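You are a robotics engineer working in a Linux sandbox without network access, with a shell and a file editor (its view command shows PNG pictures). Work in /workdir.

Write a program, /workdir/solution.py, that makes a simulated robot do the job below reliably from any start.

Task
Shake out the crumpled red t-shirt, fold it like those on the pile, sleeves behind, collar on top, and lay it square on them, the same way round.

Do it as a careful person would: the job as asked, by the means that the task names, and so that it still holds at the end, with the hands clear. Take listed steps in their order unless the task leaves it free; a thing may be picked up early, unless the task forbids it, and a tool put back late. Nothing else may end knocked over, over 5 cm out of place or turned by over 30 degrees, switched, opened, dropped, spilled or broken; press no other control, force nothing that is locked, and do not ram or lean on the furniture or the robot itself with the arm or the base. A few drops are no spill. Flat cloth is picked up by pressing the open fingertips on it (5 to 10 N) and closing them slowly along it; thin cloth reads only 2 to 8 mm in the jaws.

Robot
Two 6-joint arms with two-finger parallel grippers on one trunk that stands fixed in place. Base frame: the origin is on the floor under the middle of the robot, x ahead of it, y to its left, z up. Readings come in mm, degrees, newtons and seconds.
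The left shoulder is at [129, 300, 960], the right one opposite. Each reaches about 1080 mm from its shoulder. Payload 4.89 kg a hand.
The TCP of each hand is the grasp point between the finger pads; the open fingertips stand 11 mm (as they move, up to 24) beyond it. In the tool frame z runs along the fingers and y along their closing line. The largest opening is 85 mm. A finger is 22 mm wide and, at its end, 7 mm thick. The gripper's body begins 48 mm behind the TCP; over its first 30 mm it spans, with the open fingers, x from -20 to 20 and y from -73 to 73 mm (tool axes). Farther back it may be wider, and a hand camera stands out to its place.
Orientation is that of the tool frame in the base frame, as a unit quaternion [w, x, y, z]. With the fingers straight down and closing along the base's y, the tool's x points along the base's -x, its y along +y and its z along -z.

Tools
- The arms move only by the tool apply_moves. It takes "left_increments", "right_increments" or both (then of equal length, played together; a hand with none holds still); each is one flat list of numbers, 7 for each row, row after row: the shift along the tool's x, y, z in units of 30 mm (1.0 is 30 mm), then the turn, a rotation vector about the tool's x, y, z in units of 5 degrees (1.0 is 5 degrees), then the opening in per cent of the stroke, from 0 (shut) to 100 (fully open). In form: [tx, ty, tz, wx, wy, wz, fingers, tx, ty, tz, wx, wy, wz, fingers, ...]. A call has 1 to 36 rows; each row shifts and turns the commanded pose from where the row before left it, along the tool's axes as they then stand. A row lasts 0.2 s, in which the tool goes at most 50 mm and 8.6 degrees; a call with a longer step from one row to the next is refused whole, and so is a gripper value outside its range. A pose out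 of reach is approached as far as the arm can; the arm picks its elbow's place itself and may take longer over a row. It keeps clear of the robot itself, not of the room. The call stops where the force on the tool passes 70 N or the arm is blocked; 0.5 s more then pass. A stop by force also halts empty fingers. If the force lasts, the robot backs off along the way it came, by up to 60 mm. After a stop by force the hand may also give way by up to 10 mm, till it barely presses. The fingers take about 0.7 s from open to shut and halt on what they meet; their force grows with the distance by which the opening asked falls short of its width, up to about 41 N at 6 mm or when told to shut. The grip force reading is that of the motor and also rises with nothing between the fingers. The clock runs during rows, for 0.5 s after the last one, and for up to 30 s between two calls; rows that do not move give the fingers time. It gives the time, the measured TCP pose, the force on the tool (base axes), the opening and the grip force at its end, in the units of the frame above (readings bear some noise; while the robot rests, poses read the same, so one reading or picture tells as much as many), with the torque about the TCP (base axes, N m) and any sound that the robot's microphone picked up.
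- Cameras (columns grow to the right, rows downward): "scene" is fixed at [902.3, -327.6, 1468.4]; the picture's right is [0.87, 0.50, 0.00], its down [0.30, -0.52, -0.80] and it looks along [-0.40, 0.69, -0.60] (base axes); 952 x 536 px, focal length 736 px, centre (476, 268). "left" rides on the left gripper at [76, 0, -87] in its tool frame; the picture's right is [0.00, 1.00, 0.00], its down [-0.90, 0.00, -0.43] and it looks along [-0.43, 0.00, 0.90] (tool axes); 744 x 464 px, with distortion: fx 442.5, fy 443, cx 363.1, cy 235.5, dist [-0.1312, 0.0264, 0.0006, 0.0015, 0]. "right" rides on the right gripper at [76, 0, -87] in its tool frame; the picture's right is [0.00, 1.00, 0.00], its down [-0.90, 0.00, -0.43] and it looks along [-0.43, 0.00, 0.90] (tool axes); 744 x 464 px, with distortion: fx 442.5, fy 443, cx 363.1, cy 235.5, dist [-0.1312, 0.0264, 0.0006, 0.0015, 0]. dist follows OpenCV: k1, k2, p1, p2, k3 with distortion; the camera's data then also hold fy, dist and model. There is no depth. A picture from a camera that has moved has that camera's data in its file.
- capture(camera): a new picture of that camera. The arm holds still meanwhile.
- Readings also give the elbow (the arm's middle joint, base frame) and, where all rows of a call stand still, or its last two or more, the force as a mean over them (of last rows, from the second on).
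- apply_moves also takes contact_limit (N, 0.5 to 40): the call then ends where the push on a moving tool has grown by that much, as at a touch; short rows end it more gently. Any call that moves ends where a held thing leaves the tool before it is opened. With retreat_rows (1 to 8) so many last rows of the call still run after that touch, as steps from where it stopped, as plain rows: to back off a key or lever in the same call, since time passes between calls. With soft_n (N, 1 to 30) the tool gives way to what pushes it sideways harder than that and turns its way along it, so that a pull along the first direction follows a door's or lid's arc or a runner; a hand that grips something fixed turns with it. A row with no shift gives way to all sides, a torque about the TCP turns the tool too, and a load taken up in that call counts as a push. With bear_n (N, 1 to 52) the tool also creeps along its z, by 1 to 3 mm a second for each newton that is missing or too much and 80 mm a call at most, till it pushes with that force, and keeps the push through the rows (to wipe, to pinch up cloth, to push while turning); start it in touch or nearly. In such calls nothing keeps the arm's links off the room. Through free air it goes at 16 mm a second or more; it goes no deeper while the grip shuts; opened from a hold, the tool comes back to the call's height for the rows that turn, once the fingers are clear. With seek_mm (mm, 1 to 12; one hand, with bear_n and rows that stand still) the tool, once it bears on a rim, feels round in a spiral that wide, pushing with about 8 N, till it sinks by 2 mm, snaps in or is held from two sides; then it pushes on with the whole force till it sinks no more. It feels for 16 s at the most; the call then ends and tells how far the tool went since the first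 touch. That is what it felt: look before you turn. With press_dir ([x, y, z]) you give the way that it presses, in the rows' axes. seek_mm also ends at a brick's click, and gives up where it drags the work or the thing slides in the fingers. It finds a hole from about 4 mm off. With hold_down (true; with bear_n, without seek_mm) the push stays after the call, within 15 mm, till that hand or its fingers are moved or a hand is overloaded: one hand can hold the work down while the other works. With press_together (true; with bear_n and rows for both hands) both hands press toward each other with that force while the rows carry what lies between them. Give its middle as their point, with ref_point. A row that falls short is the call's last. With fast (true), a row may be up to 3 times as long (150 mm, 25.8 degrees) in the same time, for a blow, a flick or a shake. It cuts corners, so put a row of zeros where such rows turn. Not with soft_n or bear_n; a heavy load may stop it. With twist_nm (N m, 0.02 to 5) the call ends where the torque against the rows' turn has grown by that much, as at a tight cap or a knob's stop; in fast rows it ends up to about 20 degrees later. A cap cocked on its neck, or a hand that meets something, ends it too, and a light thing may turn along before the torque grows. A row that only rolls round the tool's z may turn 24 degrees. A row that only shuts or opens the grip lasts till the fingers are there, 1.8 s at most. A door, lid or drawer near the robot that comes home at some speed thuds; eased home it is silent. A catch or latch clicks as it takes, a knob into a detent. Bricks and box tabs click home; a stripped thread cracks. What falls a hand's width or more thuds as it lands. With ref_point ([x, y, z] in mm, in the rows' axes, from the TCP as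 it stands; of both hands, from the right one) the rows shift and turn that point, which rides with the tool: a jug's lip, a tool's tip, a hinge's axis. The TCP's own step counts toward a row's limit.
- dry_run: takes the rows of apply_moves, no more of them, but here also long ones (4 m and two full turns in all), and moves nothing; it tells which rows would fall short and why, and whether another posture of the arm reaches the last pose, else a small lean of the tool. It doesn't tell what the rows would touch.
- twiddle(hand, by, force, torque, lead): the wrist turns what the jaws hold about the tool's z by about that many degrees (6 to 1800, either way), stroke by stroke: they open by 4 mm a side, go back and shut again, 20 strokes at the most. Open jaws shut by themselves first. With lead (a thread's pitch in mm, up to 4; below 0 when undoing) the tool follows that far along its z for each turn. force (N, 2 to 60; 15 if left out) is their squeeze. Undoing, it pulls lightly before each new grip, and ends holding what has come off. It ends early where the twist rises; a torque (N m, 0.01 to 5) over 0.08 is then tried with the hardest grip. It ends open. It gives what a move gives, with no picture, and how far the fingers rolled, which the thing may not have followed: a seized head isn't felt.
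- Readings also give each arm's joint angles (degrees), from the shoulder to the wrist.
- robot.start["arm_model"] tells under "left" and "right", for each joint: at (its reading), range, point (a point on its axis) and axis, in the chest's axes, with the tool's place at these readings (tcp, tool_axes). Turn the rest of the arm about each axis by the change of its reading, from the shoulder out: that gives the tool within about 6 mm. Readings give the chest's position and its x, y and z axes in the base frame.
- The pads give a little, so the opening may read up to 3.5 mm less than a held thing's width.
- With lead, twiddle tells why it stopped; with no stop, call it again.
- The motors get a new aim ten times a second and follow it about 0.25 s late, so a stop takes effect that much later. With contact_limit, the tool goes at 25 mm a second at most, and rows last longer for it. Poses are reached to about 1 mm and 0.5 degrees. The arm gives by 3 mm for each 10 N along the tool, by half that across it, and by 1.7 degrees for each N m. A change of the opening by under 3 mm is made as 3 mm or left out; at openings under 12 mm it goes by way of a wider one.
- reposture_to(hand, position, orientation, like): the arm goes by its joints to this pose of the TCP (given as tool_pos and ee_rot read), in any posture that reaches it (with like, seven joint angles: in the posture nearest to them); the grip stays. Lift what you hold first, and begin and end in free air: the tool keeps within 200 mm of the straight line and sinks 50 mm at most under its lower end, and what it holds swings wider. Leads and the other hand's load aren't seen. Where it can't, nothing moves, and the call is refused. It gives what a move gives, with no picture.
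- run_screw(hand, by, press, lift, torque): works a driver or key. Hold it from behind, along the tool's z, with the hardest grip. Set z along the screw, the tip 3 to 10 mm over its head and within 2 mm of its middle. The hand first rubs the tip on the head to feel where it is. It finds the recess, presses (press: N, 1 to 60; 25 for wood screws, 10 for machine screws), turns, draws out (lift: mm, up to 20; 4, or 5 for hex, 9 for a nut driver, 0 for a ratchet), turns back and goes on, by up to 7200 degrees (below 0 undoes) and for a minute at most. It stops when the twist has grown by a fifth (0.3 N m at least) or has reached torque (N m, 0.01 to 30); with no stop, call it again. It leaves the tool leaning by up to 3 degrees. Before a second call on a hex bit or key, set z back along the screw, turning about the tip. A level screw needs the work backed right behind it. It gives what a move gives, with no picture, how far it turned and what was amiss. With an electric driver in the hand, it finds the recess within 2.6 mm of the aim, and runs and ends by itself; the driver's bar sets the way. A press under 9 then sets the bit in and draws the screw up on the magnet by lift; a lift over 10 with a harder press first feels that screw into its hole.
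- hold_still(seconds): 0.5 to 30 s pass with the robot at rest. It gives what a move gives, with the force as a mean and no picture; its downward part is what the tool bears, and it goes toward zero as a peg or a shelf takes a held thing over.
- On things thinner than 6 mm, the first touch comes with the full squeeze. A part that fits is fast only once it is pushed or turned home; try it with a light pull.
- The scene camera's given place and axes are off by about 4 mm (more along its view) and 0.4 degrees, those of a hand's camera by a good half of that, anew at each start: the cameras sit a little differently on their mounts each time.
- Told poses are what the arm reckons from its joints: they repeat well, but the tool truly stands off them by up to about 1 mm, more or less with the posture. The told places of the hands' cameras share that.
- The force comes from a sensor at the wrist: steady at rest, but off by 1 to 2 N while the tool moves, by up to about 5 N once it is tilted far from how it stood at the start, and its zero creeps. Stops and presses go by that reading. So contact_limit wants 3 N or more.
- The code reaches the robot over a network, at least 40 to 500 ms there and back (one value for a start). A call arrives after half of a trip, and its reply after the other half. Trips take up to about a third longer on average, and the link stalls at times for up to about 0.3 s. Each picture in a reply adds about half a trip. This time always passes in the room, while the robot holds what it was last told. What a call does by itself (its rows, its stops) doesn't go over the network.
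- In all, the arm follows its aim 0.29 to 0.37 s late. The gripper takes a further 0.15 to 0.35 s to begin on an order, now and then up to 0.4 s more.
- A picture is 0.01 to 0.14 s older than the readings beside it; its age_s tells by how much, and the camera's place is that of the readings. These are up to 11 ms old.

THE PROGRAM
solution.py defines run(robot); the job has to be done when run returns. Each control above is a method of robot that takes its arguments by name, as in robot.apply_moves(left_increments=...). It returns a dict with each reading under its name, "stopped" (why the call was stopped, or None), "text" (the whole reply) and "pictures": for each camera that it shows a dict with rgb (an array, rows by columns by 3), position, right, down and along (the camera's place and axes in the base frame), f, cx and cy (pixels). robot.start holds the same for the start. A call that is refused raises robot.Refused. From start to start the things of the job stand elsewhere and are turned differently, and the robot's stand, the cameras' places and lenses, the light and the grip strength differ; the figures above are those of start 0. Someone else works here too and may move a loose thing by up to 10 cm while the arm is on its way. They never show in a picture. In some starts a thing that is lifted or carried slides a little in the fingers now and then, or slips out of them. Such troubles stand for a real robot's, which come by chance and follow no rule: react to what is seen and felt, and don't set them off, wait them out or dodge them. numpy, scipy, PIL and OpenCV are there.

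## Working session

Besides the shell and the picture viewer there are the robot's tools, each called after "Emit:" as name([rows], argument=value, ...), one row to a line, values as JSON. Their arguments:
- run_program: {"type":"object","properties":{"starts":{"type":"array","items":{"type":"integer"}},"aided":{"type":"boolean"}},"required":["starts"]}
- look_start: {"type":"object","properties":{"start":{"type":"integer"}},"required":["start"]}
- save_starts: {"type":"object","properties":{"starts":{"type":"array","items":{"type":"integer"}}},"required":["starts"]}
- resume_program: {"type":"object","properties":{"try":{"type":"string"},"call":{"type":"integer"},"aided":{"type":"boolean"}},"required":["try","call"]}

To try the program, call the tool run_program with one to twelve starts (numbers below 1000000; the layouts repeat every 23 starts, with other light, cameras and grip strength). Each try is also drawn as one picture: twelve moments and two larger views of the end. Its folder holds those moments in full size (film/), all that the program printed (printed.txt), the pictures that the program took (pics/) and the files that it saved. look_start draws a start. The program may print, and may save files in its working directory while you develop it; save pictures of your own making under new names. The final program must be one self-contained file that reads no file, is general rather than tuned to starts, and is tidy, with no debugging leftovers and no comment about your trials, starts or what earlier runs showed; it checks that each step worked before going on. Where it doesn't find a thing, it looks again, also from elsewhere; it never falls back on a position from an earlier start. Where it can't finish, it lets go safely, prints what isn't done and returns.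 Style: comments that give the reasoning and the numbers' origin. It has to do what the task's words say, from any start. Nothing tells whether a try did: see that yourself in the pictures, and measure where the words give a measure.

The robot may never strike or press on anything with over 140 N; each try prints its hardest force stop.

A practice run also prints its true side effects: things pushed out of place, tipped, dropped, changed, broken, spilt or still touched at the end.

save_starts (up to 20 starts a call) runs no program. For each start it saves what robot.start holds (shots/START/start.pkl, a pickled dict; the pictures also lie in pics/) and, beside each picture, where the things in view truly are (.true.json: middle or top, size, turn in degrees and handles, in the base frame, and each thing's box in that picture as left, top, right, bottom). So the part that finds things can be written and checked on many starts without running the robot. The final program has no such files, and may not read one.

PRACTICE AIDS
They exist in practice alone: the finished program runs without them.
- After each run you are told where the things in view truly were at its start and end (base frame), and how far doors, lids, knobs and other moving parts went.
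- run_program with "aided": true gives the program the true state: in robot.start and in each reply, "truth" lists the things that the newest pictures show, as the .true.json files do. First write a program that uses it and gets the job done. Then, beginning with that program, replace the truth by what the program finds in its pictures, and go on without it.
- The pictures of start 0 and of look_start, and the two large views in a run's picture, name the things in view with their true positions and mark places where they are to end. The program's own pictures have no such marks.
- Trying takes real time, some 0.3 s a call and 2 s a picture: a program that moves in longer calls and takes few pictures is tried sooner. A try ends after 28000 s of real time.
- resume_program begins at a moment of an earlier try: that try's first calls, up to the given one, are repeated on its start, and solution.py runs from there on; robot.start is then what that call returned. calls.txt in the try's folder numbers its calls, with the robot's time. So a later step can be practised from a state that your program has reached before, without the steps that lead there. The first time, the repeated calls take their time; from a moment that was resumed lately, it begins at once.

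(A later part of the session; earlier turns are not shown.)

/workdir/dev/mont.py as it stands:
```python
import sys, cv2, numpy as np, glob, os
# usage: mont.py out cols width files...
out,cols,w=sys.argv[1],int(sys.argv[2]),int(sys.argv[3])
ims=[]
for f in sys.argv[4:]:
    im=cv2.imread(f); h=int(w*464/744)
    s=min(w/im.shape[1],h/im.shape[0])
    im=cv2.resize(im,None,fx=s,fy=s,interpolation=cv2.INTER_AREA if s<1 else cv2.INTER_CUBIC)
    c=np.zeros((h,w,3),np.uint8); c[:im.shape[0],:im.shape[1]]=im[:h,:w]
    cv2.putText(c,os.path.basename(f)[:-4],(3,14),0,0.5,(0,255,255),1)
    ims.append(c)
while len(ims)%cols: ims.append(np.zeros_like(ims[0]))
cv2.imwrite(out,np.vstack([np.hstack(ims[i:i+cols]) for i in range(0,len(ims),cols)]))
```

View /workdir/out/a.png

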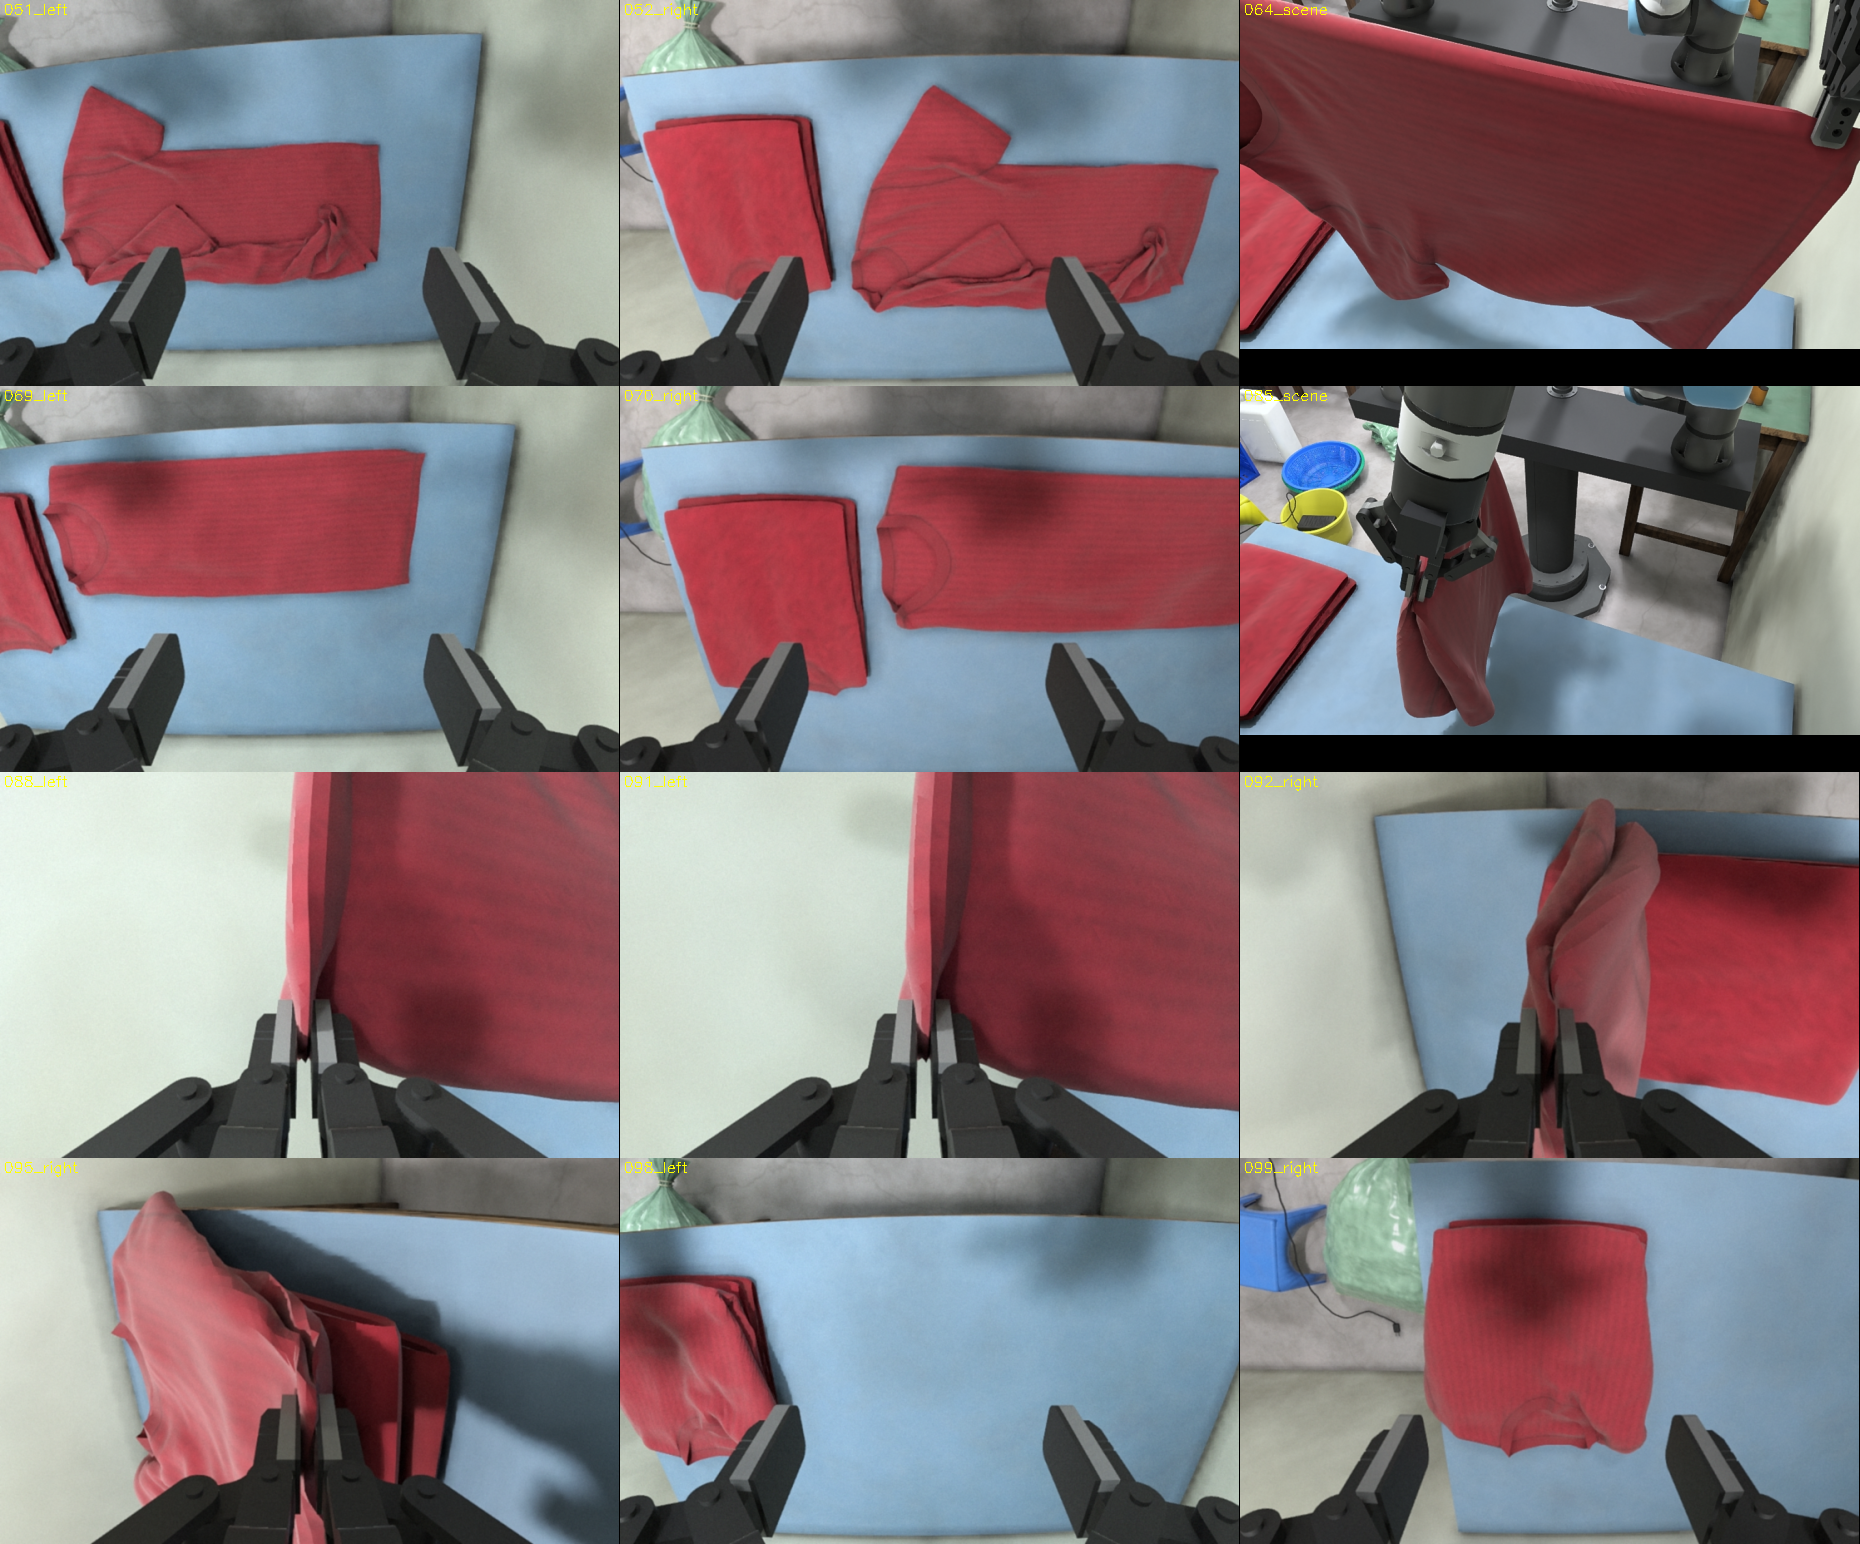

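```bash
cd /workdir && for s in 0 1 3; do echo == $s; cat runs/012_start$s/log.txt | cut -c1-200 | grep -v "^\[.*pinch L.*stopped"; ls runs/012_start$s/pics | grep png | tr '\n' ' '; done
```

```text
== 0
{'depth': 660, 'shake': 90, 'times': 2, 'step': 45, 'bin': 30, 'neck': 105, 'rise': 30, 'edge': (545, 1150), 'jin': 24, 'jop': 42, 'press': 1.3, 'jslack': 8, 'jshake': array([-60.,  -0.,  -0.]), 'extr
[1 t=2.0 r=3 n=4] survey/view L [650,300,1314] 85.2 [-1,0,0] R [630,-200,1314] 85.2 [0,0,-0] 
  2 pic left [[867,195,742],[879,365,742],[770,276,777],[700,189,789]] [769,349,802] 0.15 843.0 [[803,130,756],[885,373,750],[756,443,758],[660,265,750]]
  3 pic right [[867,195,742],[879,365,742],[770,276,777],[700,189,789]] [769,349,802] 0.15 843.0 [[803,130,756],[885,373,750],[756,443,758],[660,265,750]]
room 590.0 1290.0 796.0 [849,-231] [660,-370] [1012,-92]
[4 t=5.8 r=12 n=7] take_first_corner/pinch L [850,193,780] 42.5 [0,0,1] R [630,-200,1314] 85.2 [0,0,0] 
   pinch left [851,194,744] z [0,1,-100] x [-99,-12,-0]
[6 t=11.6 r=62 n=4] take_first_corner/pinch L [850,193,769] 4.3 [1,1,3] R [630,-200,1314] 85.2 [-0,0,0] 
[7 t=16.0 r=116 n=16] take_second_corner L [738,214,1608] 4.3 [-1,2,-1] R [497,-28,998] 85.2 [2,1,0] 
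[8 t=17.9 r=130 n=4] take_second_corner/shake L [739,214,1607] 4.3 [-2,1,-1] R [497,-28,998] 85.2 [2,0,1] 
  9 pic right [[772,217,1611],[832,174,1186],[773,275,832],[824,192,1046]] [798,183,904] 0.06 1621.0 [[751,116,955],[843,180,1189],[747,302,838],[657,215,852]]
[10 t=20.8 r=153 n=6] take_second_corner L [738,214,1608] 4.3 [-1,1,-0] R [761,210,938] 85.2 [2,0,0] 
[11 t=28.0 r=213 n=2] take_second_corner L [738,214,1608] 4.3 [-1,1,-0] R [761,209,939] 4.8 [2,0,1] 
[12 t=31.5 r=264 n=12] take_second_corner/carry L [689,398,1400] 4.3 [0,-5,0] R [689,-244,1403] 5.5 [0,6,-2] 
[13 t=33.4 r=282 n=4] take_second_corner/shake L [689,398,1400] 4.3 [0,-4,0] R [689,-245,1403] 5.5 [-0,6,-2] 
[14 t=39.0 r=352 n=22] take_second_corner/carry L [1011,397,831] 4.8 [0,-5,0] R [1012,-246,835] 5.5 [0,6,-1] 
[15 t=42.2 r=389 n=5] take_second_corner/let_go L [1012,399,831] 4.3 [0,0,0] R [992,-245,909] 50.4 [0,1,-0] 
[16 t=44.4 r=409 n=5] take_second_corner/view L [1011,399,831] 4.3 [0,1,-0] R [621,24,1252] 85.2 [-1,-0,-0] 
  17 pic right [[1036,399,808],[700,194,742],[821,-268,796],[912,-81,761]] [1042,-263,757] 0.51 826.0 [[795,-268,783],[1104,-252,746],[1025,407,802],[696,193,754]]
B [701,196] 95.4378102774312 [700,194,742] dist 378.6272619550725
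[18 t=47.3 r=438 n=6] take_second_corner/pinch L [1012,399,830] 4.3 [0,-0,-0] R [726,189,778] 42.5 [0,0,-0] 
   pinch right [731,188,743] z [17,-5,-98] x [-94,30,-18]
[20 t=57.5 r=530 n=4] take_second_corner/pinch L [1012,399,831] 4.3 [-0,0,0] R [727,189,769] 2.9 [1,0,4] 
[21 t=60.4 r=557 n=4] take_second_corner/pinch L [1012,399,831] 4.3 [0,-0,0] R [726,189,777] 42.0 [0,-0,-0] 
[22 t=62.3 r=574 n=1] take_second_corner/pinch L [1012,399,831] 4.3 [-0,0,0] R [726,190,779] 49.9 [0,0,-0] 
   pinch right [730,188,742] z [17,-5,-98] x [-94,30,-17]
[24 t=71.4 r=672 n=4] take_second_corner/pinch L [1012,399,831] 4.3 [0,0,0] R [726,190,768] 4.3 [1,1,5] 
[25 t=75.4 r=723 n=14] shake_out L [738,372,1498] 4.3 [0,-0,-0] R [730,11,1492] 4.1 [2,3,-1] 
[26 t=78.4 r=764 n=20] shake_out/tighten L [738,392,1497] 4.8 [0,-4,0] R [729,-7,1492] 4.1 [2,6,-1] stopped in row 10 (left hand): the force on the tool changed by as much as was asked; the commanded 
taut 396.4682629549295
[27 t=79.7 r=778 n=1] shake_out/carry L [734,382,1498] 4.3 [-0,-2,-0] R [730,-4,1492] 4.1 [2,5,-1] 
[28 t=82.2 r=804 n=8] shake_out/shake L [734,383,1498] 4.3 [0,-2,-1] R [729,-4,1492] 4.1 [2,5,-2] 
[29 t=87.2 r=856 n=18] shake_out/carry L [992,387,1095] 4.8 [-0,-3,0] R [986,-10,1090] 4.1 [1,5,-1] 
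[30 t=89.2 r=877 n=5] shake_out/let_go L [994,388,1093] 4.3 [-0,1,-1] R [943,-19,1151] 40.1 [2,1,-1] 
[31 t=91.5 r=893 n=5] shake_out/view L [993,388,1094] 4.3 [0,1,-0] R [583,148,1104] 84.7 [0,-0,0] 
  32 pic right [[1022,387,1076],[920,271,793],[857,-7,741],[810,421,744]] [630,180,742] 0.42 1091.0 [[911,-3,744],[1022,387,1076],[772,455,753],[618,106,742]]
neck [648,175] [630,180,742] edge [651,280]
[33 t=94.3 r=916 n=6] shake_out/pinch L [994,388,1094] 4.3 [-1,1,-0] R [668,266,780] 42.7 [0,-0,1] 
   pinch right [670,270,743] z [8,15,-99] x [-44,-88,-17]
[35 t=104.2 r=1001 n=4] shake_out/pinch L [993,388,1094] 4.3 [-0,1,-0] R [669,266,768] 4.3 [1,-2,4] 
[36 t=108.2 r=1044 n=14] lay_on_side L [750,609,1400] 4.3 [1,-1,-0] R [748,20,1362] 4.3 [1,1,-0] 
[37 t=111.2 r=1069 n=20] lay_on_side/tighten L [751,634,1401] 4.8 [-0,-3,-1] R [748,-5,1361] 4.8 [1,4,-0] stopped in row 11 (right hand): the force on the tool changed by as much as was asked; the com
taut 634.4838182175448
[38 t=112.5 r=1079 n=1] lay_on_side/go L [748,628,1396] 4.3 [0,-2,-0] R [747,-0,1364] 4.8 [1,3,-0] 
[39 t=115.1 r=1101 n=8] lay_on_side/shake L [748,628,1396] 4.8 [-0,-2,-1] R [746,-0,1363] 4.8 [2,3,-0] 
  40 pic scene [[776,632,1378],[837,530,1093],[853,88,918],[738,150,1153]] [733,-21,1264] 0.17 1393.0 [[733,-41,1185],[796,4,1073],[776,632,1378],[725,632,1355]]
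[41 t=122.3 r=1160 n=27] lay_on_side/go L [1057,628,815] 4.3 [-1,-3,0] R [986,1,804] 4.8 [1,3,-0] 
[42 t=125.3 r=1178 n=5] lay_on_side/let_go L [1023,612,887] 40.3 [-0,0,0] R [952,-16,874] 39.6 [1,0,-0] 
[43 t=127.8 r=1181 n=6] fold_sides/view L [639,490,1294] 85.2 [-0,1,0] R [628,84,1224] 85.2 [0,-0,0] 
  44 pic left [[1037,649,742],[894,563,741],[585,127,743],[840,172,750]] [935,-33,742] 0.63 785.0 [[966,-39,748],[1092,578,760],[876,614,742],[570,148,738]]
  45 pic right [[1037,649,742],[894,563,741],[585,127,743],[840,172,750]] [935,-33,742] 0.63 785.0 [[966,-39,748],[1092,578,760],[876,614,742],[570,148,738]]
side [751,442] [894,563,741] down [30,96] length 591.0 wobble 11.247276078526923 corner 44.0
Traceback (most recent call last):
  File "solution.py", line 721, in run
    getattr(job, stage)()
    ~~~~~~~~~~~~~~~~~~~^^
  File "solution.py", line 628, in fold_sides
    raise Setback("side")
<run_path>.Setback: side

  46 pic scene [[1037,649,742],[894,563,741],[585,127,743],[840,172,750]] [935,-33,742] 0.63 785.0 [[966,-39,748],[1092,578,760],[876,614,742],[570,148,738]]
  47 pic left [[1037,649,742],[894,563,741],[585,127,743],[840,172,750]] [935,-33,742] 0.63 785.0 [[966,-39,748],[1092,578,760],[876,614,742],[570,148,738]]
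  48 pic right [[1037,649,742],[894,563,741],[585,127,743],[840,172,750]] [935,-33,742] 0.63 785.0 [[966,-39,748],[1092,578,760],[876,614,742],[570,148,738]]
000_left.png 000_right.png 000_scene.png 002_left.png 003_right.png 012_right.png 024_right.png 045_right.png 056_scene.png 061_left.png 062_right.png 063_scene.png 064_left.png 065_right.png == 1
{'depth': 660, 'shake': 120, 'times': 2, 'step': 45, 'bin': 30, 'neck': 105, 'rise': -20, 'edge': (560, 1230), 'jin': 24, 'jop': 52, 'press': 2.0, 'jslack': 8, 'jshake': array([ -0.,  -0., -50.]), 'ex
[1 t=1.4 r=3 n=3] survey/view L [649,300,1314] 85.2 [1,0,0] R [629,-200,1314] 85.2 [-0,-0,0] 
  2 pic left [[853,131,742],[909,291,742],[780,234,777],[690,169,790]] [799,305,802] 0.15 843.0 [[773,85,756],[917,297,750],[811,399,758],[671,253,750]]
  3 pic right [[853,131,742],[909,291,742],[780,234,777],[690,169,790]] [799,305,802] 0.15 843.0 [[773,85,756],[917,297,750],[811,399,758],[671,253,750]]
room 588.0 1288.0 788.0 [849,-234] [660,-372] [1010,-96]
[4 t=4.2 r=12 n=7] take_first_corner/pinch L [836,132,781] 42.0 [0,-0,1] R [630,-200,1314] 85.2 [0,-0,-0] 
   pinch left [836,132,745] z [-0,0,-100] x [-100,9,0]
[6 t=13.5 r=88 n=4] take_first_corner/pinch L [836,132,769] 5.2 [0,0,1] R [630,-200,1314] 85.2 [0,-0,0] 
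[7 t=17.8 r=136 n=16] take_second_corner L [735,209,1608] 4.8 [1,-0,-2] R [495,-30,1000] 85.2 [-0,1,-1] 
[8 t=19.4 r=148 n=4] take_second_corner/shake L [736,210,1607] 4.8 [0,-0,-2] R [495,-30,999] 85.2 [-0,1,-1] 
  9 pic right [[775,205,1607],[806,146,1177],[799,267,823],[721,138,1044]] [807,179,894] 0.06 1621.0 [[739,121,1056],[819,146,1179],[786,298,830],[663,254,849]]
[10 t=21.6 r=167 n=6] take_second_corner L [736,209,1607] 4.8 [1,-0,-2] R [759,207,940] 85.2 [-0,1,-1] 
[11 t=32.4 r=252 n=2] take_second_corner L [736,209,1607] 4.8 [1,-0,-2] R [759,207,940] 6.4 [-0,1,-1] 
[12 t=36.4 r=299 n=12] take_second_corner/carry L [688,394,1400] 4.0 [1,-5,0] R [689,-249,1402] 7.6 [-0,5,-2] 
[13 t=37.9 r=313 n=4] take_second_corner/shake L [687,395,1400] 4.0 [1,-5,-1] R [689,-249,1403] 7.6 [-0,4,-2] 
[14 t=43.3 r=366 n=22] take_second_corner/carry L [1012,396,833] 3.6 [0,-5,-0] R [1009,-247,832] 8.0 [-1,5,-1] 
[15 t=46.2 r=396 n=5] take_second_corner/let_go L [1012,397,832] 3.6 [0,-0,0] R [990,-246,906] 50.0 [-0,-0,-1] 
[16 t=48.1 r=411 n=5] take_second_corner/view L [1012,397,831] 3.6 [1,-1,-1] R [621,22,1252] 84.8 [0,0,0] 
  17 pic right [[1037,397,801],[698,182,742],[822,-304,799],[943,-93,780]] [1002,-277,783] 0.52 836.0 [[800,-303,788],[1109,-222,749],[1041,395,815],[687,177,747]]
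B [690,175] 90.69166757640619 [698,182,742] dist 396.77036254082503
[18 t=50.5 r=434 n=6] take_second_corner/pinch L [1013,396,832] 3.6 [0,-1,-1] R [718,170,780] 42.0 [-0,0,0] 
   pinch right [718,170,741] z [-0,0,-100] x [-98,19,0]
[20 t=55.5 r=480 n=4] take_second_corner/pinch L [1012,396,832] 3.6 [0,-1,-1] R [718,171,767] 2.4 [0,0,4] 
[21 t=58.3 r=505 n=4] take_second_corner/pinch L [1012,396,832] 3.6 [0,-1,-1] R [718,170,774] 42.0 [0,-0,-0] 
[22 t=59.9 r=521 n=1] take_second_corner/pinch L [1012,396,832] 3.6 [0,-1,-1] R [720,170,779] 50.0 [0,0,-0] 
   pinch right [720,170,740] z [-0,-0,-100] x [-98,19,-0]
[24 t=68.6 r=605 n=4] take_second_corner/pinch L [1012,396,832] 3.6 [0,-1,-1] R [720,170,766] 4.0 [-0,1,6] 
[25 t=72.3 r=647 n=14] shake_out L [734,369,1497] 3.6 [1,-1,-2] R [730,4,1491] 3.6 [0,1,-3] 
[26 t=75.8 r=684 n=20] shake_out/tighten L [734,401,1496] 3.6 [0,-5,-1] R [729,-27,1491] 4.0 [0,4,-2] stopped in row 14 (left hand): the force on the tool changed by as much as was asked; the commande
taut 425.7384975864922
[27 t=76.7 r=696 n=1] shake_out/carry L [734,394,1498] 3.6 [1,-2,-2] R [729,-21,1493] 4.0 [-0,2,-3] 
[28 t=79.3 r=720 n=8] shake_out/shake L [733,393,1499] 3.6 [0,-3,-1] R [728,-21,1493] 4.0 [-0,3,-3] 
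[29 t=83.8 r=768 n=18] shake_out/carry L [991,398,1094] 3.6 [0,-3,-1] R [987,-23,1090] 4.0 [-0,3,-2] 
[30 t=85.7 r=788 n=5] shake_out/let_go L [992,398,1094] 3.6 [0,-0,-1] R [942,-30,1151] 40.0 [-0,0,-2] 
[31 t=87.5 r=804 n=5] shake_out/view L [992,399,1092] 3.6 [0,-0,-1] R [581,147,1105] 85.2 [-0,-0,0] 
  32 pic right [[1023,398,1067],[972,189,771],[797,-63,741],[828,367,741]] [621,187,742] 0.42 1092.0 [[786,-84,746],[1035,179,742],[1009,408,1071],[614,249,749]]
neck [641,174] [621,187,742] edge [647,278]
[33 t=89.8 r=823 n=6] shake_out/pinch L [992,399,1093] 3.6 [0,-1,-1] R [657,266,781] 42.4 [0,-0,0] 
   pinch right [661,269,742] z [15,10,-98] x [-82,-55,-18]
[35 t=99.4 r=901 n=4] shake_out/pinch L [992,399,1093] 3.6 [0,-1,-1] R [658,267,768] 4.4 [0,-1,4] 
[36 t=103.3 r=941 n=14] lay_on_side L [747,606,1373] 3.6 [0,-2,-1] R [748,16,1387] 4.8 [0,1,-2] 
[37 t=106.3 r=969 n=20] lay_on_side/tighten L [748,636,1373] 3.6 [0,-4,-1] R [749,-14,1387] 3.6 [-0,4,-2] stopped in row 12 (left hand): the force on the tool changed by as much as was asked; the comm
taut 645.4825514265016
[38 t=107.3 r=977 n=1] lay_on_side/go L [748,630,1370] 3.6 [0,-3,-1] R [746,-9,1390] 3.6 [0,3,-2] 
[39 t=109.8 r=1005 n=8] lay_on_side/shake L [749,630,1369] 4.0 [1,-3,-2] R [747,-9,1387] 3.6 [0,3,-2] 
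  40 pic scene [[778,633,1345],[854,576,1041],[887,33,954],[764,144,1175]] [722,-14,1298] 0.24 1395.0 [[711,-14,1217],[894,38,959],[855,578,1028],[731,629,1336]]
[41 t=116.3 r=1070 n=26] lay_on_side/go L [1056,624,812] 3.6 [-0,-3,-2] R [989,-8,806] 3.6 [0,2,-1] 
[42 t=118.9 r=1088 n=5] lay_on_side/let_go L [1021,609,885] 39.6 [-0,-0,-0] R [962,-20,882] 40.4 [0,0,-1] 
[43 t=121.8 r=1091 n=6] fold_sides/view L [641,487,1292] 85.2 [0,1,-0] R [629,82,1223] 85.2 [0,-0,0] 
  44 pic left [[1068,644,741],[803,606,742],[616,90,747],[859,187,749]] [971,-20,742] 0.63 778.0 [[1013,-27,743],[1068,644,741],[779,614,748],[599,107,742]]
  45 pic right [[1068,644,741],[803,606,742],[616,90,747],[859,187,749]] [971,-20,742] 0.63 778.0 [[1013,-27,743],[1068,644,741],[779,614,748],[599,107,742]]
side [752,439] [803,606,742] down [14,99] length 605.0 wobble 3.6788782074814668 corner 10.0
[46 t=126.1 r=1099 n=10] fold_sides/pinch L [854,590,780] 52.4 [0,-0,-0] R [780,32,781] 52.0 [0,-0,0] 
   pinch left [855,591,739] z [-0,1,-100] x [-18,-98,-1]
   pinch right [779,32,739] z [0,-0,-100] x [-22,-97,0]
[49 t=134.3 r=1155 n=4] fold_sides/pinch L [855,590,767] 4.0 [0,0,4] R [780,33,767] 4.0 [-1,-0,5] 
[50 t=137.6 r=1187 n=12] fold_sides L [792,557,1326] 4.0 [0,-1,-2] R [785,4,1322] 4.0 [0,0,-2] 
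[51 t=142.9 r=1222 n=20] fold_sides/tighten L [793,591,1326] 4.0 [0,-3,-2] R [785,-29,1321] 4.0 [0,2,-2] stopped in row 20 (left hand): the force on the tool changed by as much as was asked; the comma
taut 619.3913485754343
[52 t=143.9 r=1230 n=1] fold_sides/carry L [792,586,1326] 4.0 [1,-1,-2] R [784,-26,1323] 4.0 [0,1,-2] 
[53 t=146.3 r=1246 n=8] fold_sides/shake L [792,585,1326] 4.0 [0,-1,-1] R [784,-26,1323] 4.0 [-0,1,-2] 
  54 pic scene [[810,614,947],[797,584,1262],[792,20,1165],[827,124,793]] [821,-47,1127] 0.11 1328.0 [[791,-51,1314],[835,-65,1205],[812,620,1000],[779,609,961]]
[55 t=153.4 r=1294 n=29] fold_sides/carry L [640,585,776] 4.0 [0,-2,-1] R [643,-28,777] 4.0 [1,1,-1] 
[56 t=155.3 r=1306 n=5] fold_sides/let_go L [601,584,852] 30.0 [1,-0,-0] R [603,-30,852] 30.0 [0,-0,-1] 
[57 t=157.9 r=1309 n=8] fold_onto_pile/view L [650,425,1294] 84.8 [-1,0,-1] R [640,5,1174] 85.2 [0,0,-0] 
  58 pic left [[801,613,742],[696,581,746],[786,23,751],[668,142,741]] [835,-61,742] 0.5 767.0 [[643,-42,751],[884,-66,755],[859,631,754],[640,603,755]]
  59 pic right [[801,613,742],[696,581,746],[786,23,751],[668,142,741]] [835,-61,742] 0.5 767.0 [[643,-42,751],[884,-66,755],[859,631,754],[640,603,755]]
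strip [634,-74] [896,630] [[644,642,642,644,644,644,644,644,638,644,642,642,640,640,640,638,638,638,636,634,634,634,636,636,636,636,636,634,634,636],[896,896,896,894,894,894,894,894,896,896,894,894,89
length 684.8127237902208 width 257.0 middle [766,288]
[60 t=160.7 r=1316 n=7] fold_onto_pile/pinch L [872,290,780] 60.0 [-0,1,-0] R [662,285,780] 60.4 [0,-0,-0] 
   pinch left [872,290,740] z [-0,-0,-100] x [-100,2,0]
   pinch right [666,285,741] z [17,2,-98] x [-98,-8,-18]
[63 t=168.4 r=1368 n=4] fold_onto_pile/pinch L [872,289,769] 5.2 [-0,0,4] R [663,285,770] 6.8 [0,-0,4] 
[64 t=171.1 r=1393 n=9] fold_onto_pile/go L [868,265,1180] 5.2 [0,-0,-2] R [665,206,1177] 6.4 [1,-0,-0] 
  65 pic scene [[866,276,827],[634,250,883],[690,242,884],[813,257,868]] [836,204,816] 0.11 1180.0 [[637,154,870],[982,224,884],[904,313,841],[605,260,883]]
touch 1010.0 39.0
[66 t=175.4 r=1434 n=15] fold_onto_pile/go L [989,-117,1138] 4.8 [1,-2,-2] R [995,-341,1152] 6.0 [0,2,-2] 
[67 t=177.6 r=1450 n=7] fold_onto_pile L [950,-117,1138] 4.8 [1,-2,-2] R [955,-341,1153] 6.0 [0,2,-2] 
  68 pic left [[966,-130,800],[944,-339,856],[968,-321,863],[966,-174,841]] [990,-167,798] 0.09 1150.0 [[1012,-387,858],[1089,-108,870],[944,-87,812],[921,-354,861]]
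[69 t=179.6 r=1466 n=5] fold_onto_pile L [983,-116,1044] 4.8 [1,-2,-1] R [988,-340,1058] 6.0 [0,2,-2] 
  70 pic left [[1023,-127,769],[1010,-339,781],[1032,-335,770],[1032,-178,777]] [1064,-166,742] 0.11 1055.0 [[1063,-387,767],[1116,-84,778],[998,-91,842],[974,-366,853]]
  71 pic right [[1023,-127,769],[1010,-339,781],[1032,-336,770],[1032,-178,777]] [1065,-166,742] 0.11 1055.0 [[1060,-393,768],[1124,-94,778],[998,-91,842],[974,-366,853]]
  72 pic scene [[1023,-127,769],[1010,-339,781],[1032,-335,770],[1032,-178,777]] [1065,-166,742] 0.11 1055.0 [[1062,-390,767],[1123,-93,778],[997,-91,842],[974,-366,853]]
[73 t=183.5 r=1507 n=12] fold_onto_pile/go L [676,-124,814] 4.8 [2,-1,-1] R [679,-341,818] 6.0 [1,0,-2] 
  74 pic right [[1010,-136,782],[940,-340,784],[969,-338,785],[991,-178,783]] [1037,-164,786] 0.32 833.0 [[680,-357,816],[989,-386,773],[971,-31,772],[693,-105,804]]
[75 t=185.4 r=1527 n=5] fold_onto_pile/let_go L [625,-114,876] 29.6 [1,-1,-1] R [633,-347,888] 30.0 [0,0,-2] 
[76 t=188.8 r=1532 n=8] fold_onto_pile/view L [619,185,1224] 85.2 [0,0,-0] R [701,-234,1172] 85.2 [0,-0,0] 
  77 pic left [[1010,-136,782],[940,-340,783],[969,-338,783],[991,-178,783]] [1037,-164,784] 0.32 832.0 [[682,-365,793],[989,-386,771],[970,-32,760],[689,-106,797]]
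  78 pic right [[1010,-136,782],[940,-340,783],[969,-338,783],[991,-178,783]] [1037,-164,784] 0.32 832.0 [[682,-365,793],[989,-386,771],[970,-32,760],[689,-106,797]]
  79 pic scene [[1010,-136,782],[940,-340,783],[969,-338,783],[991,-178,783]] [1037,-164,784] 0.32 832.0 [[682,-365,793],[989,-386,771],[970,-32,760],[689,-106,797]]
000_left.png 000_right.png 000_scene.png 002_left.png 003_right.png 012_right.png 023_right.png 043_right.png 054_scene.png 059_left.png 060_right.png 072_scene.png 077_left.png 078_right.png 085_scene.png 088_left.png 090_left.png 091_right.png 092_scene.png 094_right.png 097_left.png 098_right.png 099_scene.png == 3
{'depth': 660, 'shake': 110, 'times': 3, 'step': 34, 'bin': 30, 'neck': 105, 'rise': 80, 'edge': (545, 1150), 'jin': 24, 'jop': 42, 'press': 1.6, 'jslack': 8, 'jshake': array([-60.,  -0.,  -0.]), 'ext
[1 t=2.5 r=2 n=4] survey/view L [650,300,1314] 85.2 [0,-0,0] R [630,-198,1314] 85.2 [-0,-1,0] 
  2 pic left [[894,215,742],[856,380,742],[777,263,777],[736,160,790]] [755,333,802] 0.15 843.0 [[851,133,756],[860,389,750],[716,420,758],[675,222,750]]
  3 pic right [[894,215,742],[856,380,742],[777,263,777],[736,160,790]] [755,333,802] 0.15 843.0 [[851,133,756],[860,389,750],[716,420,758],[675,222,750]]
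room 588.0 1292.0 790.0 [849,-231] [660,-370] [1014,-92]
[4 t=5.2 r=10 n=7] take_first_corner/pinch L [879,208,781] 42.4 [0,0,1] R [630,-198,1314] 85.2 [-0,0,-0] 
   pinch left [879,209,745] z [-0,0,-100] x [-92,-39,-0]
[6 t=14.1 r=83 n=4] take_first_corner/pinch L [879,208,769] 6.8 [1,0,2] R [630,-198,1314] 85.2 [-0,0,-0] 
[7 t=19.2 r=136 n=16] take_second_corner L [737,211,1607] 4.4 [0,0,-2] R [497,-28,999] 85.2 [1,0,0] 
[8 t=20.8 r=149 n=4] take_second_corner/shake L [736,211,1607] 4.4 [0,0,-2] R [497,-28,999] 85.2 [1,1,1] 
  9 pic right [[771,219,1610],[829,217,1183],[749,281,823],[736,123,1052]] [786,154,901] 0.07 1617.0 [[695,143,1187],[844,157,863],[798,282,1186],[710,286,831]]
[10 t=22.9 r=165 n=6] take_second_corner L [737,211,1607] 4.4 [0,0,-3] R [760,210,940] 85.2 [0,0,0] 
[11 t=30.1 r=219 n=2] take_second_corner L [737,211,1607] 4.4 [0,0,-3] R [760,210,940] 6.0 [0,0,1] 
[12 t=33.3 r=262 n=12] take_second_corner/carry L [687,396,1400] 4.4 [1,-4,-0] R [690,-246,1403] 7.2 [-1,4,-1] 
[13 t=34.9 r=277 n=4] take_second_corner/shake L [687,396,1400] 4.4 [1,-4,-1] R [689,-245,1403] 7.2 [-1,4,-2] 
[14 t=40.2 r=335 n=22] take_second_corner/carry L [1011,398,833] 4.4 [1,-4,-0] R [1012,-244,835] 7.2 [-1,3,0] 
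[15 t=43.5 r=371 n=5] take_second_corner/let_go L [1011,399,831] 4.4 [0,-1,-1] R [992,-244,909] 50.0 [-0,-1,-1] 
[16 t=45.4 r=386 n=5] take_second_corner/view L [1011,399,831] 4.4 [1,-0,-0] R [621,24,1252] 85.2 [0,0,-0] 
  17 pic right [[1038,399,808],[750,139,742],[893,-185,801],[875,-73,744]] [1055,-276,785] 0.36 845.0 [[978,-300,783],[1060,-271,792],[1038,399,808],[740,133,746]]
B [743,137] 95.33738419857217 [750,139,742] dist 381.3889033487323
[18 t=47.6 r=407 n=6] take_second_corner/pinch L [1011,398,832] 4.4 [0,-1,-0] R [769,136,780] 42.4 [0,-1,0] 
   pinch right [773,136,742] z [18,-2,-98] x [-98,12,-18]
[20 t=53.2 r=455 n=4] take_second_corner/pinch L [1010,398,832] 4.4 [0,-0,-0] R [769,136,767] 2.0 [0,-1,4] 
[21 t=55.7 r=479 n=4] take_second_corner/pinch L [1011,398,832] 4.4 [0,-1,-1] R [769,136,775] 42.0 [0,-1,-0] 
[22 t=57.3 r=495 n=1] take_second_corner/pinch L [1011,398,832] 4.4 [0,-0,-1] R [768,136,779] 50.0 [-0,-1,-1] 
   pinch right [773,136,740] z [17,-2,-99] x [-98,12,-17]
[24 t=65.7 r=588 n=4] take_second_corner/pinch L [1010,399,832] 4.4 [0,-1,-0] R [769,136,767] 4.8 [-0,1,5] 
[25 t=70.3 r=637 n=14] shake_out L [733,368,1496] 4.0 [1,-1,-1] R [727,9,1492] 4.8 [-0,-1,-1] 
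[26 t=73.1 r=664 n=20] shake_out/tighten L [732,392,1496] 4.4 [0,-4,-1] R [727,-14,1492] 4.4 [-1,3,-1] stopped in row 11 (left hand): the force on the tool changed by as much as was asked; the command
taut 404.19522025586764
[27 t=74.1 r=672 n=1] shake_out/carry L [734,387,1498] 4.4 [0,-2,-1] R [729,-7,1493] 3.6 [-1,1,-1] 
[28 t=76.5 r=697 n=8] shake_out/shake L [735,387,1497] 4.4 [2,-2,-2] R [731,-7,1491] 4.0 [0,2,-2] 
[29 t=80.9 r=740 n=18] shake_out/carry L [993,388,1094] 4.4 [1,-3,-0] R [986,-13,1088] 3.6 [-1,2,-1] 
[30 t=82.7 r=760 n=5] shake_out/let_go L [994,389,1093] 4.4 [1,-0,-1] R [941,-20,1150] 39.6 [0,-1,-1] 
[31 t=84.4 r=773 n=5] shake_out/view L [993,389,1093] 4.4 [1,-0,-2] R [580,148,1104] 85.2 [0,-0,0] 
  32 pic right [[1025,389,1075],[1033,251,753],[811,-52,746],[846,323,741]] [581,183,742] 0.43 1093.0 [[819,-67,759],[1053,245,742],[982,399,973],[570,113,746]]
neck [597,174] [581,183,742] edge [600,280]
[33 t=86.7 r=790 n=6] shake_out/pinch L [993,389,1093] 4.4 [0,-0,-1] R [614,268,780] 42.4 [0,0,1] 
   pinch right [614,268,741] z [0,-0,-100] x [-63,-78,-0]
[35 t=95.5 r=848 n=4] shake_out/pinch L [993,389,1093] 4.4 [1,-0,-1] R [615,268,767] 5.6 [1,-1,4] 
[36 t=99.2 r=881 n=14] lay_on_side L [748,606,1421] 4.4 [1,-1,-2] R [746,30,1338] 5.6 [-0,-0,-2] 
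[37 t=102.8 r=909 n=20] lay_on_side/tighten L [747,644,1428] 4.4 [1,-4,-1] R [746,-8,1333] 6.4 [-1,3,-1] stopped in row 15 (left hand): the force on the tool changed by as much as was asked; the comma
taut 660.6772783488742
[38 t=103.7 r=917 n=1] lay_on_side/go L [749,638,1421] 4.4 [1,-3,-1] R [745,-4,1339] 6.0 [-0,1,-1] 
[39 t=107.6 r=956 n=12] lay_on_side/shake L [749,637,1421] 4.4 [1,-3,-1] R [744,-4,1339] 6.0 [-1,1,-0] 
  40 pic scene [[780,643,1403],[837,617,1048],[818,101,888],[745,188,1148]] [731,-11,1245] 0.15 1421.0 [[762,-5,1315],[837,622,1036],[741,645,1391],[709,-10,1168]]
[41 t=114.2 r=1019 n=27] lay_on_side/go L [1057,639,813] 4.4 [1,-4,-0] R [988,-11,805] 6.4 [-0,2,0] 
[42 t=116.8 r=1042 n=5] lay_on_side/let_go L [1023,622,885] 40.4 [2,-0,-0] R [961,-22,877] 40.4 [0,-1,-0] 
[43 t=119.7 r=1045 n=6] fold_sides/view L [642,491,1292] 84.8 [-0,0,-0] R [629,85,1223] 84.8 [0,-0,-0] 
  44 pic left [[1081,685,742],[782,638,742],[609,119,743],[865,220,752]] [975,4,742] 0.64 785.0 [[1013,3,751],[1081,685,742],[762,650,747],[599,127,743]]
  45 pic right [[1081,685,742],[782,638,742],[609,119,743],[865,220,752]] [975,4,742] 0.64 785.0 [[1013,3,751],[1081,685,742],[762,650,747],[599,127,743]]
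side [737,489] [782,638,742] down [10,99] length 623.0 wobble 1.9806266535305441 corner 6.0
[46 t=123.8 r=1057 n=10] fold_sides/pinch L [834,629,780] 42.4 [1,-0,-0] R [775,53,780] 42.0 [-0,-1,0] 
   pinch left [834,634,742] z [0,18,-98] x [0,-98,-18]
   pinch right [775,53,741] z [-0,-1,-100] x [-7,-100,1]
[49 t=135.6 r=1156 n=4] fold_sides/pinch L [834,629,768] 6.0 [1,0,4] R [775,53,767] 4.4 [0,-0,4] 
[50 t=138.8 r=1183 n=12] fold_sides L [793,579,1331] 5.2 [1,-1,-2] R [784,6,1327] 4.0 [-0,-1,-1] 
[51 t=143.5 r=1205 n=20] fold_sides/tighten L [793,608,1332] 5.2 [0,-3,-1] R [784,-23,1328] 4.0 [-0,2,-1] stopped in row 20 (right hand): the force on the tool changed by as much as was asked; the com
taut 633.0382426011744
[52 t=144.5 r=1212 n=1] fold_sides/carry L [792,604,1331] 5.2 [1,-2,-1] R [785,-19,1326] 4.0 [-1,0,-1] 
[53 t=146.8 r=1226 n=8] fold_sides/shake L [792,604,1330] 5.2 [1,-2,-1] R [785,-19,1325] 4.0 [0,1,-1] 
  54 pic scene [[823,622,934],[799,603,1252],[780,41,1159],[858,117,793]] [803,-47,1121] 0.14 1322.0 [[794,-52,1060],[829,-61,1196],[823,622,934],[795,625,1322]]
[55 t=154.4 r=1277 n=32] fold_sides/carry L [636,608,776] 4.8 [2,-2,-0] R [636,-19,775] 4.0 [-0,1,0] 
[56 t=156.1 r=1288 n=5] fold_sides/let_go L [597,606,852] 30.0 [1,-0,-1] R [597,-23,851] 30.0 [-1,-1,-1] 
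[57 t=158.6 r=1291 n=8] fold_onto_pile/view L [649,429,1293] 85.2 [0,-0,0] R [640,9,1173] 85.2 [0,-0,0] 
  58 pic left [[765,621,742],[700,594,745],[790,44,747],[673,140,741]] [835,-55,742] 0.5 768.0 [[643,-33,761],[885,-56,755],[887,634,753],[637,611,754]]
  59 pic right [[765,621,742],[700,594,745],[790,44,747],[673,140,741]] [835,-55,742] 0.5 768.0 [[643,-33,761],[885,-56,755],[887,634,753],[637,611,754]]
strip [632,-70] [896,632] [[642,644,644,644,646,646,646,642,634,640,644,642,642,640,640,640,642,642,642,640,640,638,638,638,636,636,636,634,634,634],[890,890,890,890,890,890,892,892,894,892,892,892,89
length 687.8698262033752 width 255.0 middle [766,292]
[60 t=161.3 r=1297 n=7] fold_onto_pile/pinch L [877,296,779] 54.4 [0,0,-0] R [655,292,780] 54.4 [0,-1,-0] 
   pinch left [877,296,741] z [1,0,-100] x [-100,2,-1]
   pinch right [659,292,742] z [17,2,-99] x [-98,-8,-17]
[63 t=171.7 r=1373 n=4] fold_onto_pile/pinch L [877,296,769] 3.6 [-0,0,3] R [655,292,769] 6.0 [0,-1,3] 
[64 t=174.4 r=1396 n=9] fold_onto_pile/go L [873,270,1183] 3.2 [-1,0,-2] R [657,210,1180] 4.8 [1,0,-0] 
  65 pic scene [[870,284,821],[630,232,859],[720,231,894],[851,272,845]] [826,217,814] 0.11 1173.0 [[629,174,862],[971,183,877],[926,317,843],[636,279,878]]
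touch 1014.0 35.0
[66 t=179.2 r=1433 n=14] fold_onto_pile/go L [994,-107,1143] 3.2 [-1,1,-2] R [998,-340,1155] 4.4 [-0,-1,-1] 
[67 t=182.2 r=1449 n=7] fold_onto_pile L [959,-108,1142] 3.2 [-1,1,-2] R [964,-340,1155] 4.4 [-1,-1,-0] 
  68 pic left [[968,-110,794],[977,-375,832],[973,-317,868],[970,-133,824]] [985,-179,797] 0.11 1150.0 [[1040,-393,864],[1090,-114,857],[946,-60,818],[935,-360,847]]
[69 t=184.1 r=1463 n=5] fold_onto_pile L [988,-108,1047] 3.2 [-2,1,-2] R [993,-340,1060] 4.4 [-0,-1,-0] 
  70 pic left [[1006,-100,771],[1010,-372,755],[1037,-319,774],[1026,-140,779]] [1027,-186,781] 0.12 1054.0 [[1071,-402,775],[1120,-107,764],[996,-70,772],[993,-389,783]]
  71 pic right [[1006,-100,771],[1010,-372,755],[1036,-319,774],[1026,-140,779]] [1027,-186,781] 0.12 1054.0 [[1066,-404,774],[1128,-117,766],[996,-70,772],[992,-389,783]]
  72 pic scene [[1006,-100,771],[1010,-372,755],[1036,-319,774],[1026,-140,779]] [1027,-186,781] 0.12 1054.0 [[1068,-403,774],[1130,-118,766],[996,-70,772],[992,-389,783]]
[73 t=188.4 r=1520 n=15] fold_onto_pile/go L [674,-116,815] 3.2 [1,0,-1] R [676,-345,817] 4.0 [-0,-1,0] 
  74 pic right [[1006,-105,773],[979,-377,768],[967,-324,787],[994,-138,791]] [1019,-184,781] 0.33 824.0 [[695,-364,802],[970,-414,787],[984,-22,757],[689,-106,808]]
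[75 t=191.2 r=1537 n=5] fold_onto_pile/let_go L [623,-106,878] 30.4 [0,0,-2] R [631,-351,887] 30.0 [-1,-1,-0] 
[76 t=194.5 r=1539 n=8] fold_onto_pile/view L [621,188,1223] 85.2 [0,0,-0] R [700,-231,1172] 85.2 [0,-1,0] 
  77 pic left [[1006,-105,773],[979,-377,768],[967,-324,787],[995,-138,791]] [1019,-184,781] 0.33 824.0 [[689,-359,794],[970,-414,786],[985,-22,757],[689,-109,806]]
  78 pic right [[1006,-105,773],[979,-377,768],[967,-324,787],[995,-138,791]] [1019,-184,781] 0.33 824.0 [[689,-359,794],[970,-414,786],[985,-22,757],[689,-109,806]]
  79 pic scene [[1006,-105,773],[979,-377,768],[967,-324,787],[995,-138,791]] [1019,-184,781] 0.33 824.0 [[689,-359,794],[970,-414,786],[985,-22,757],[689,-109,806]]
000_left.png 000_right.png 000_scene.png 002_left.png 003_right.png 012_right.png 023_right.png 043_right.png 054_scene.png 059_left.png 060_right.png 072_scene.png 077_left.png 078_right.png 086_scene.png 089_left.png 092_left.png 093_right.png 094_scene.png 096_right.png 100_left.png 101_right.png 102_scene.png 
```

```bash
cd /workdir && A=runs/012_start0/pics; B=runs/012_start1/pics; C=runs/012_start3/pics; python3 dev/mont.py out/a.png 4 480 $A/056_scene.png $A/061_left.png $A/062_right.png $A/045_right.png $B/054_scene.png $B/059_left.png $B/077_left.png $B/078_right.png $B/085_scene.png $B/094_right.png $B/097_left.png $B/098_right.png $C/054_scene.png $C/059_left.png $C/077_left.png $C/078_right.png $C/086_scene.png $C/096_right.png $C/100_left.png $C/101_right.png
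```

```text
(no output)
```

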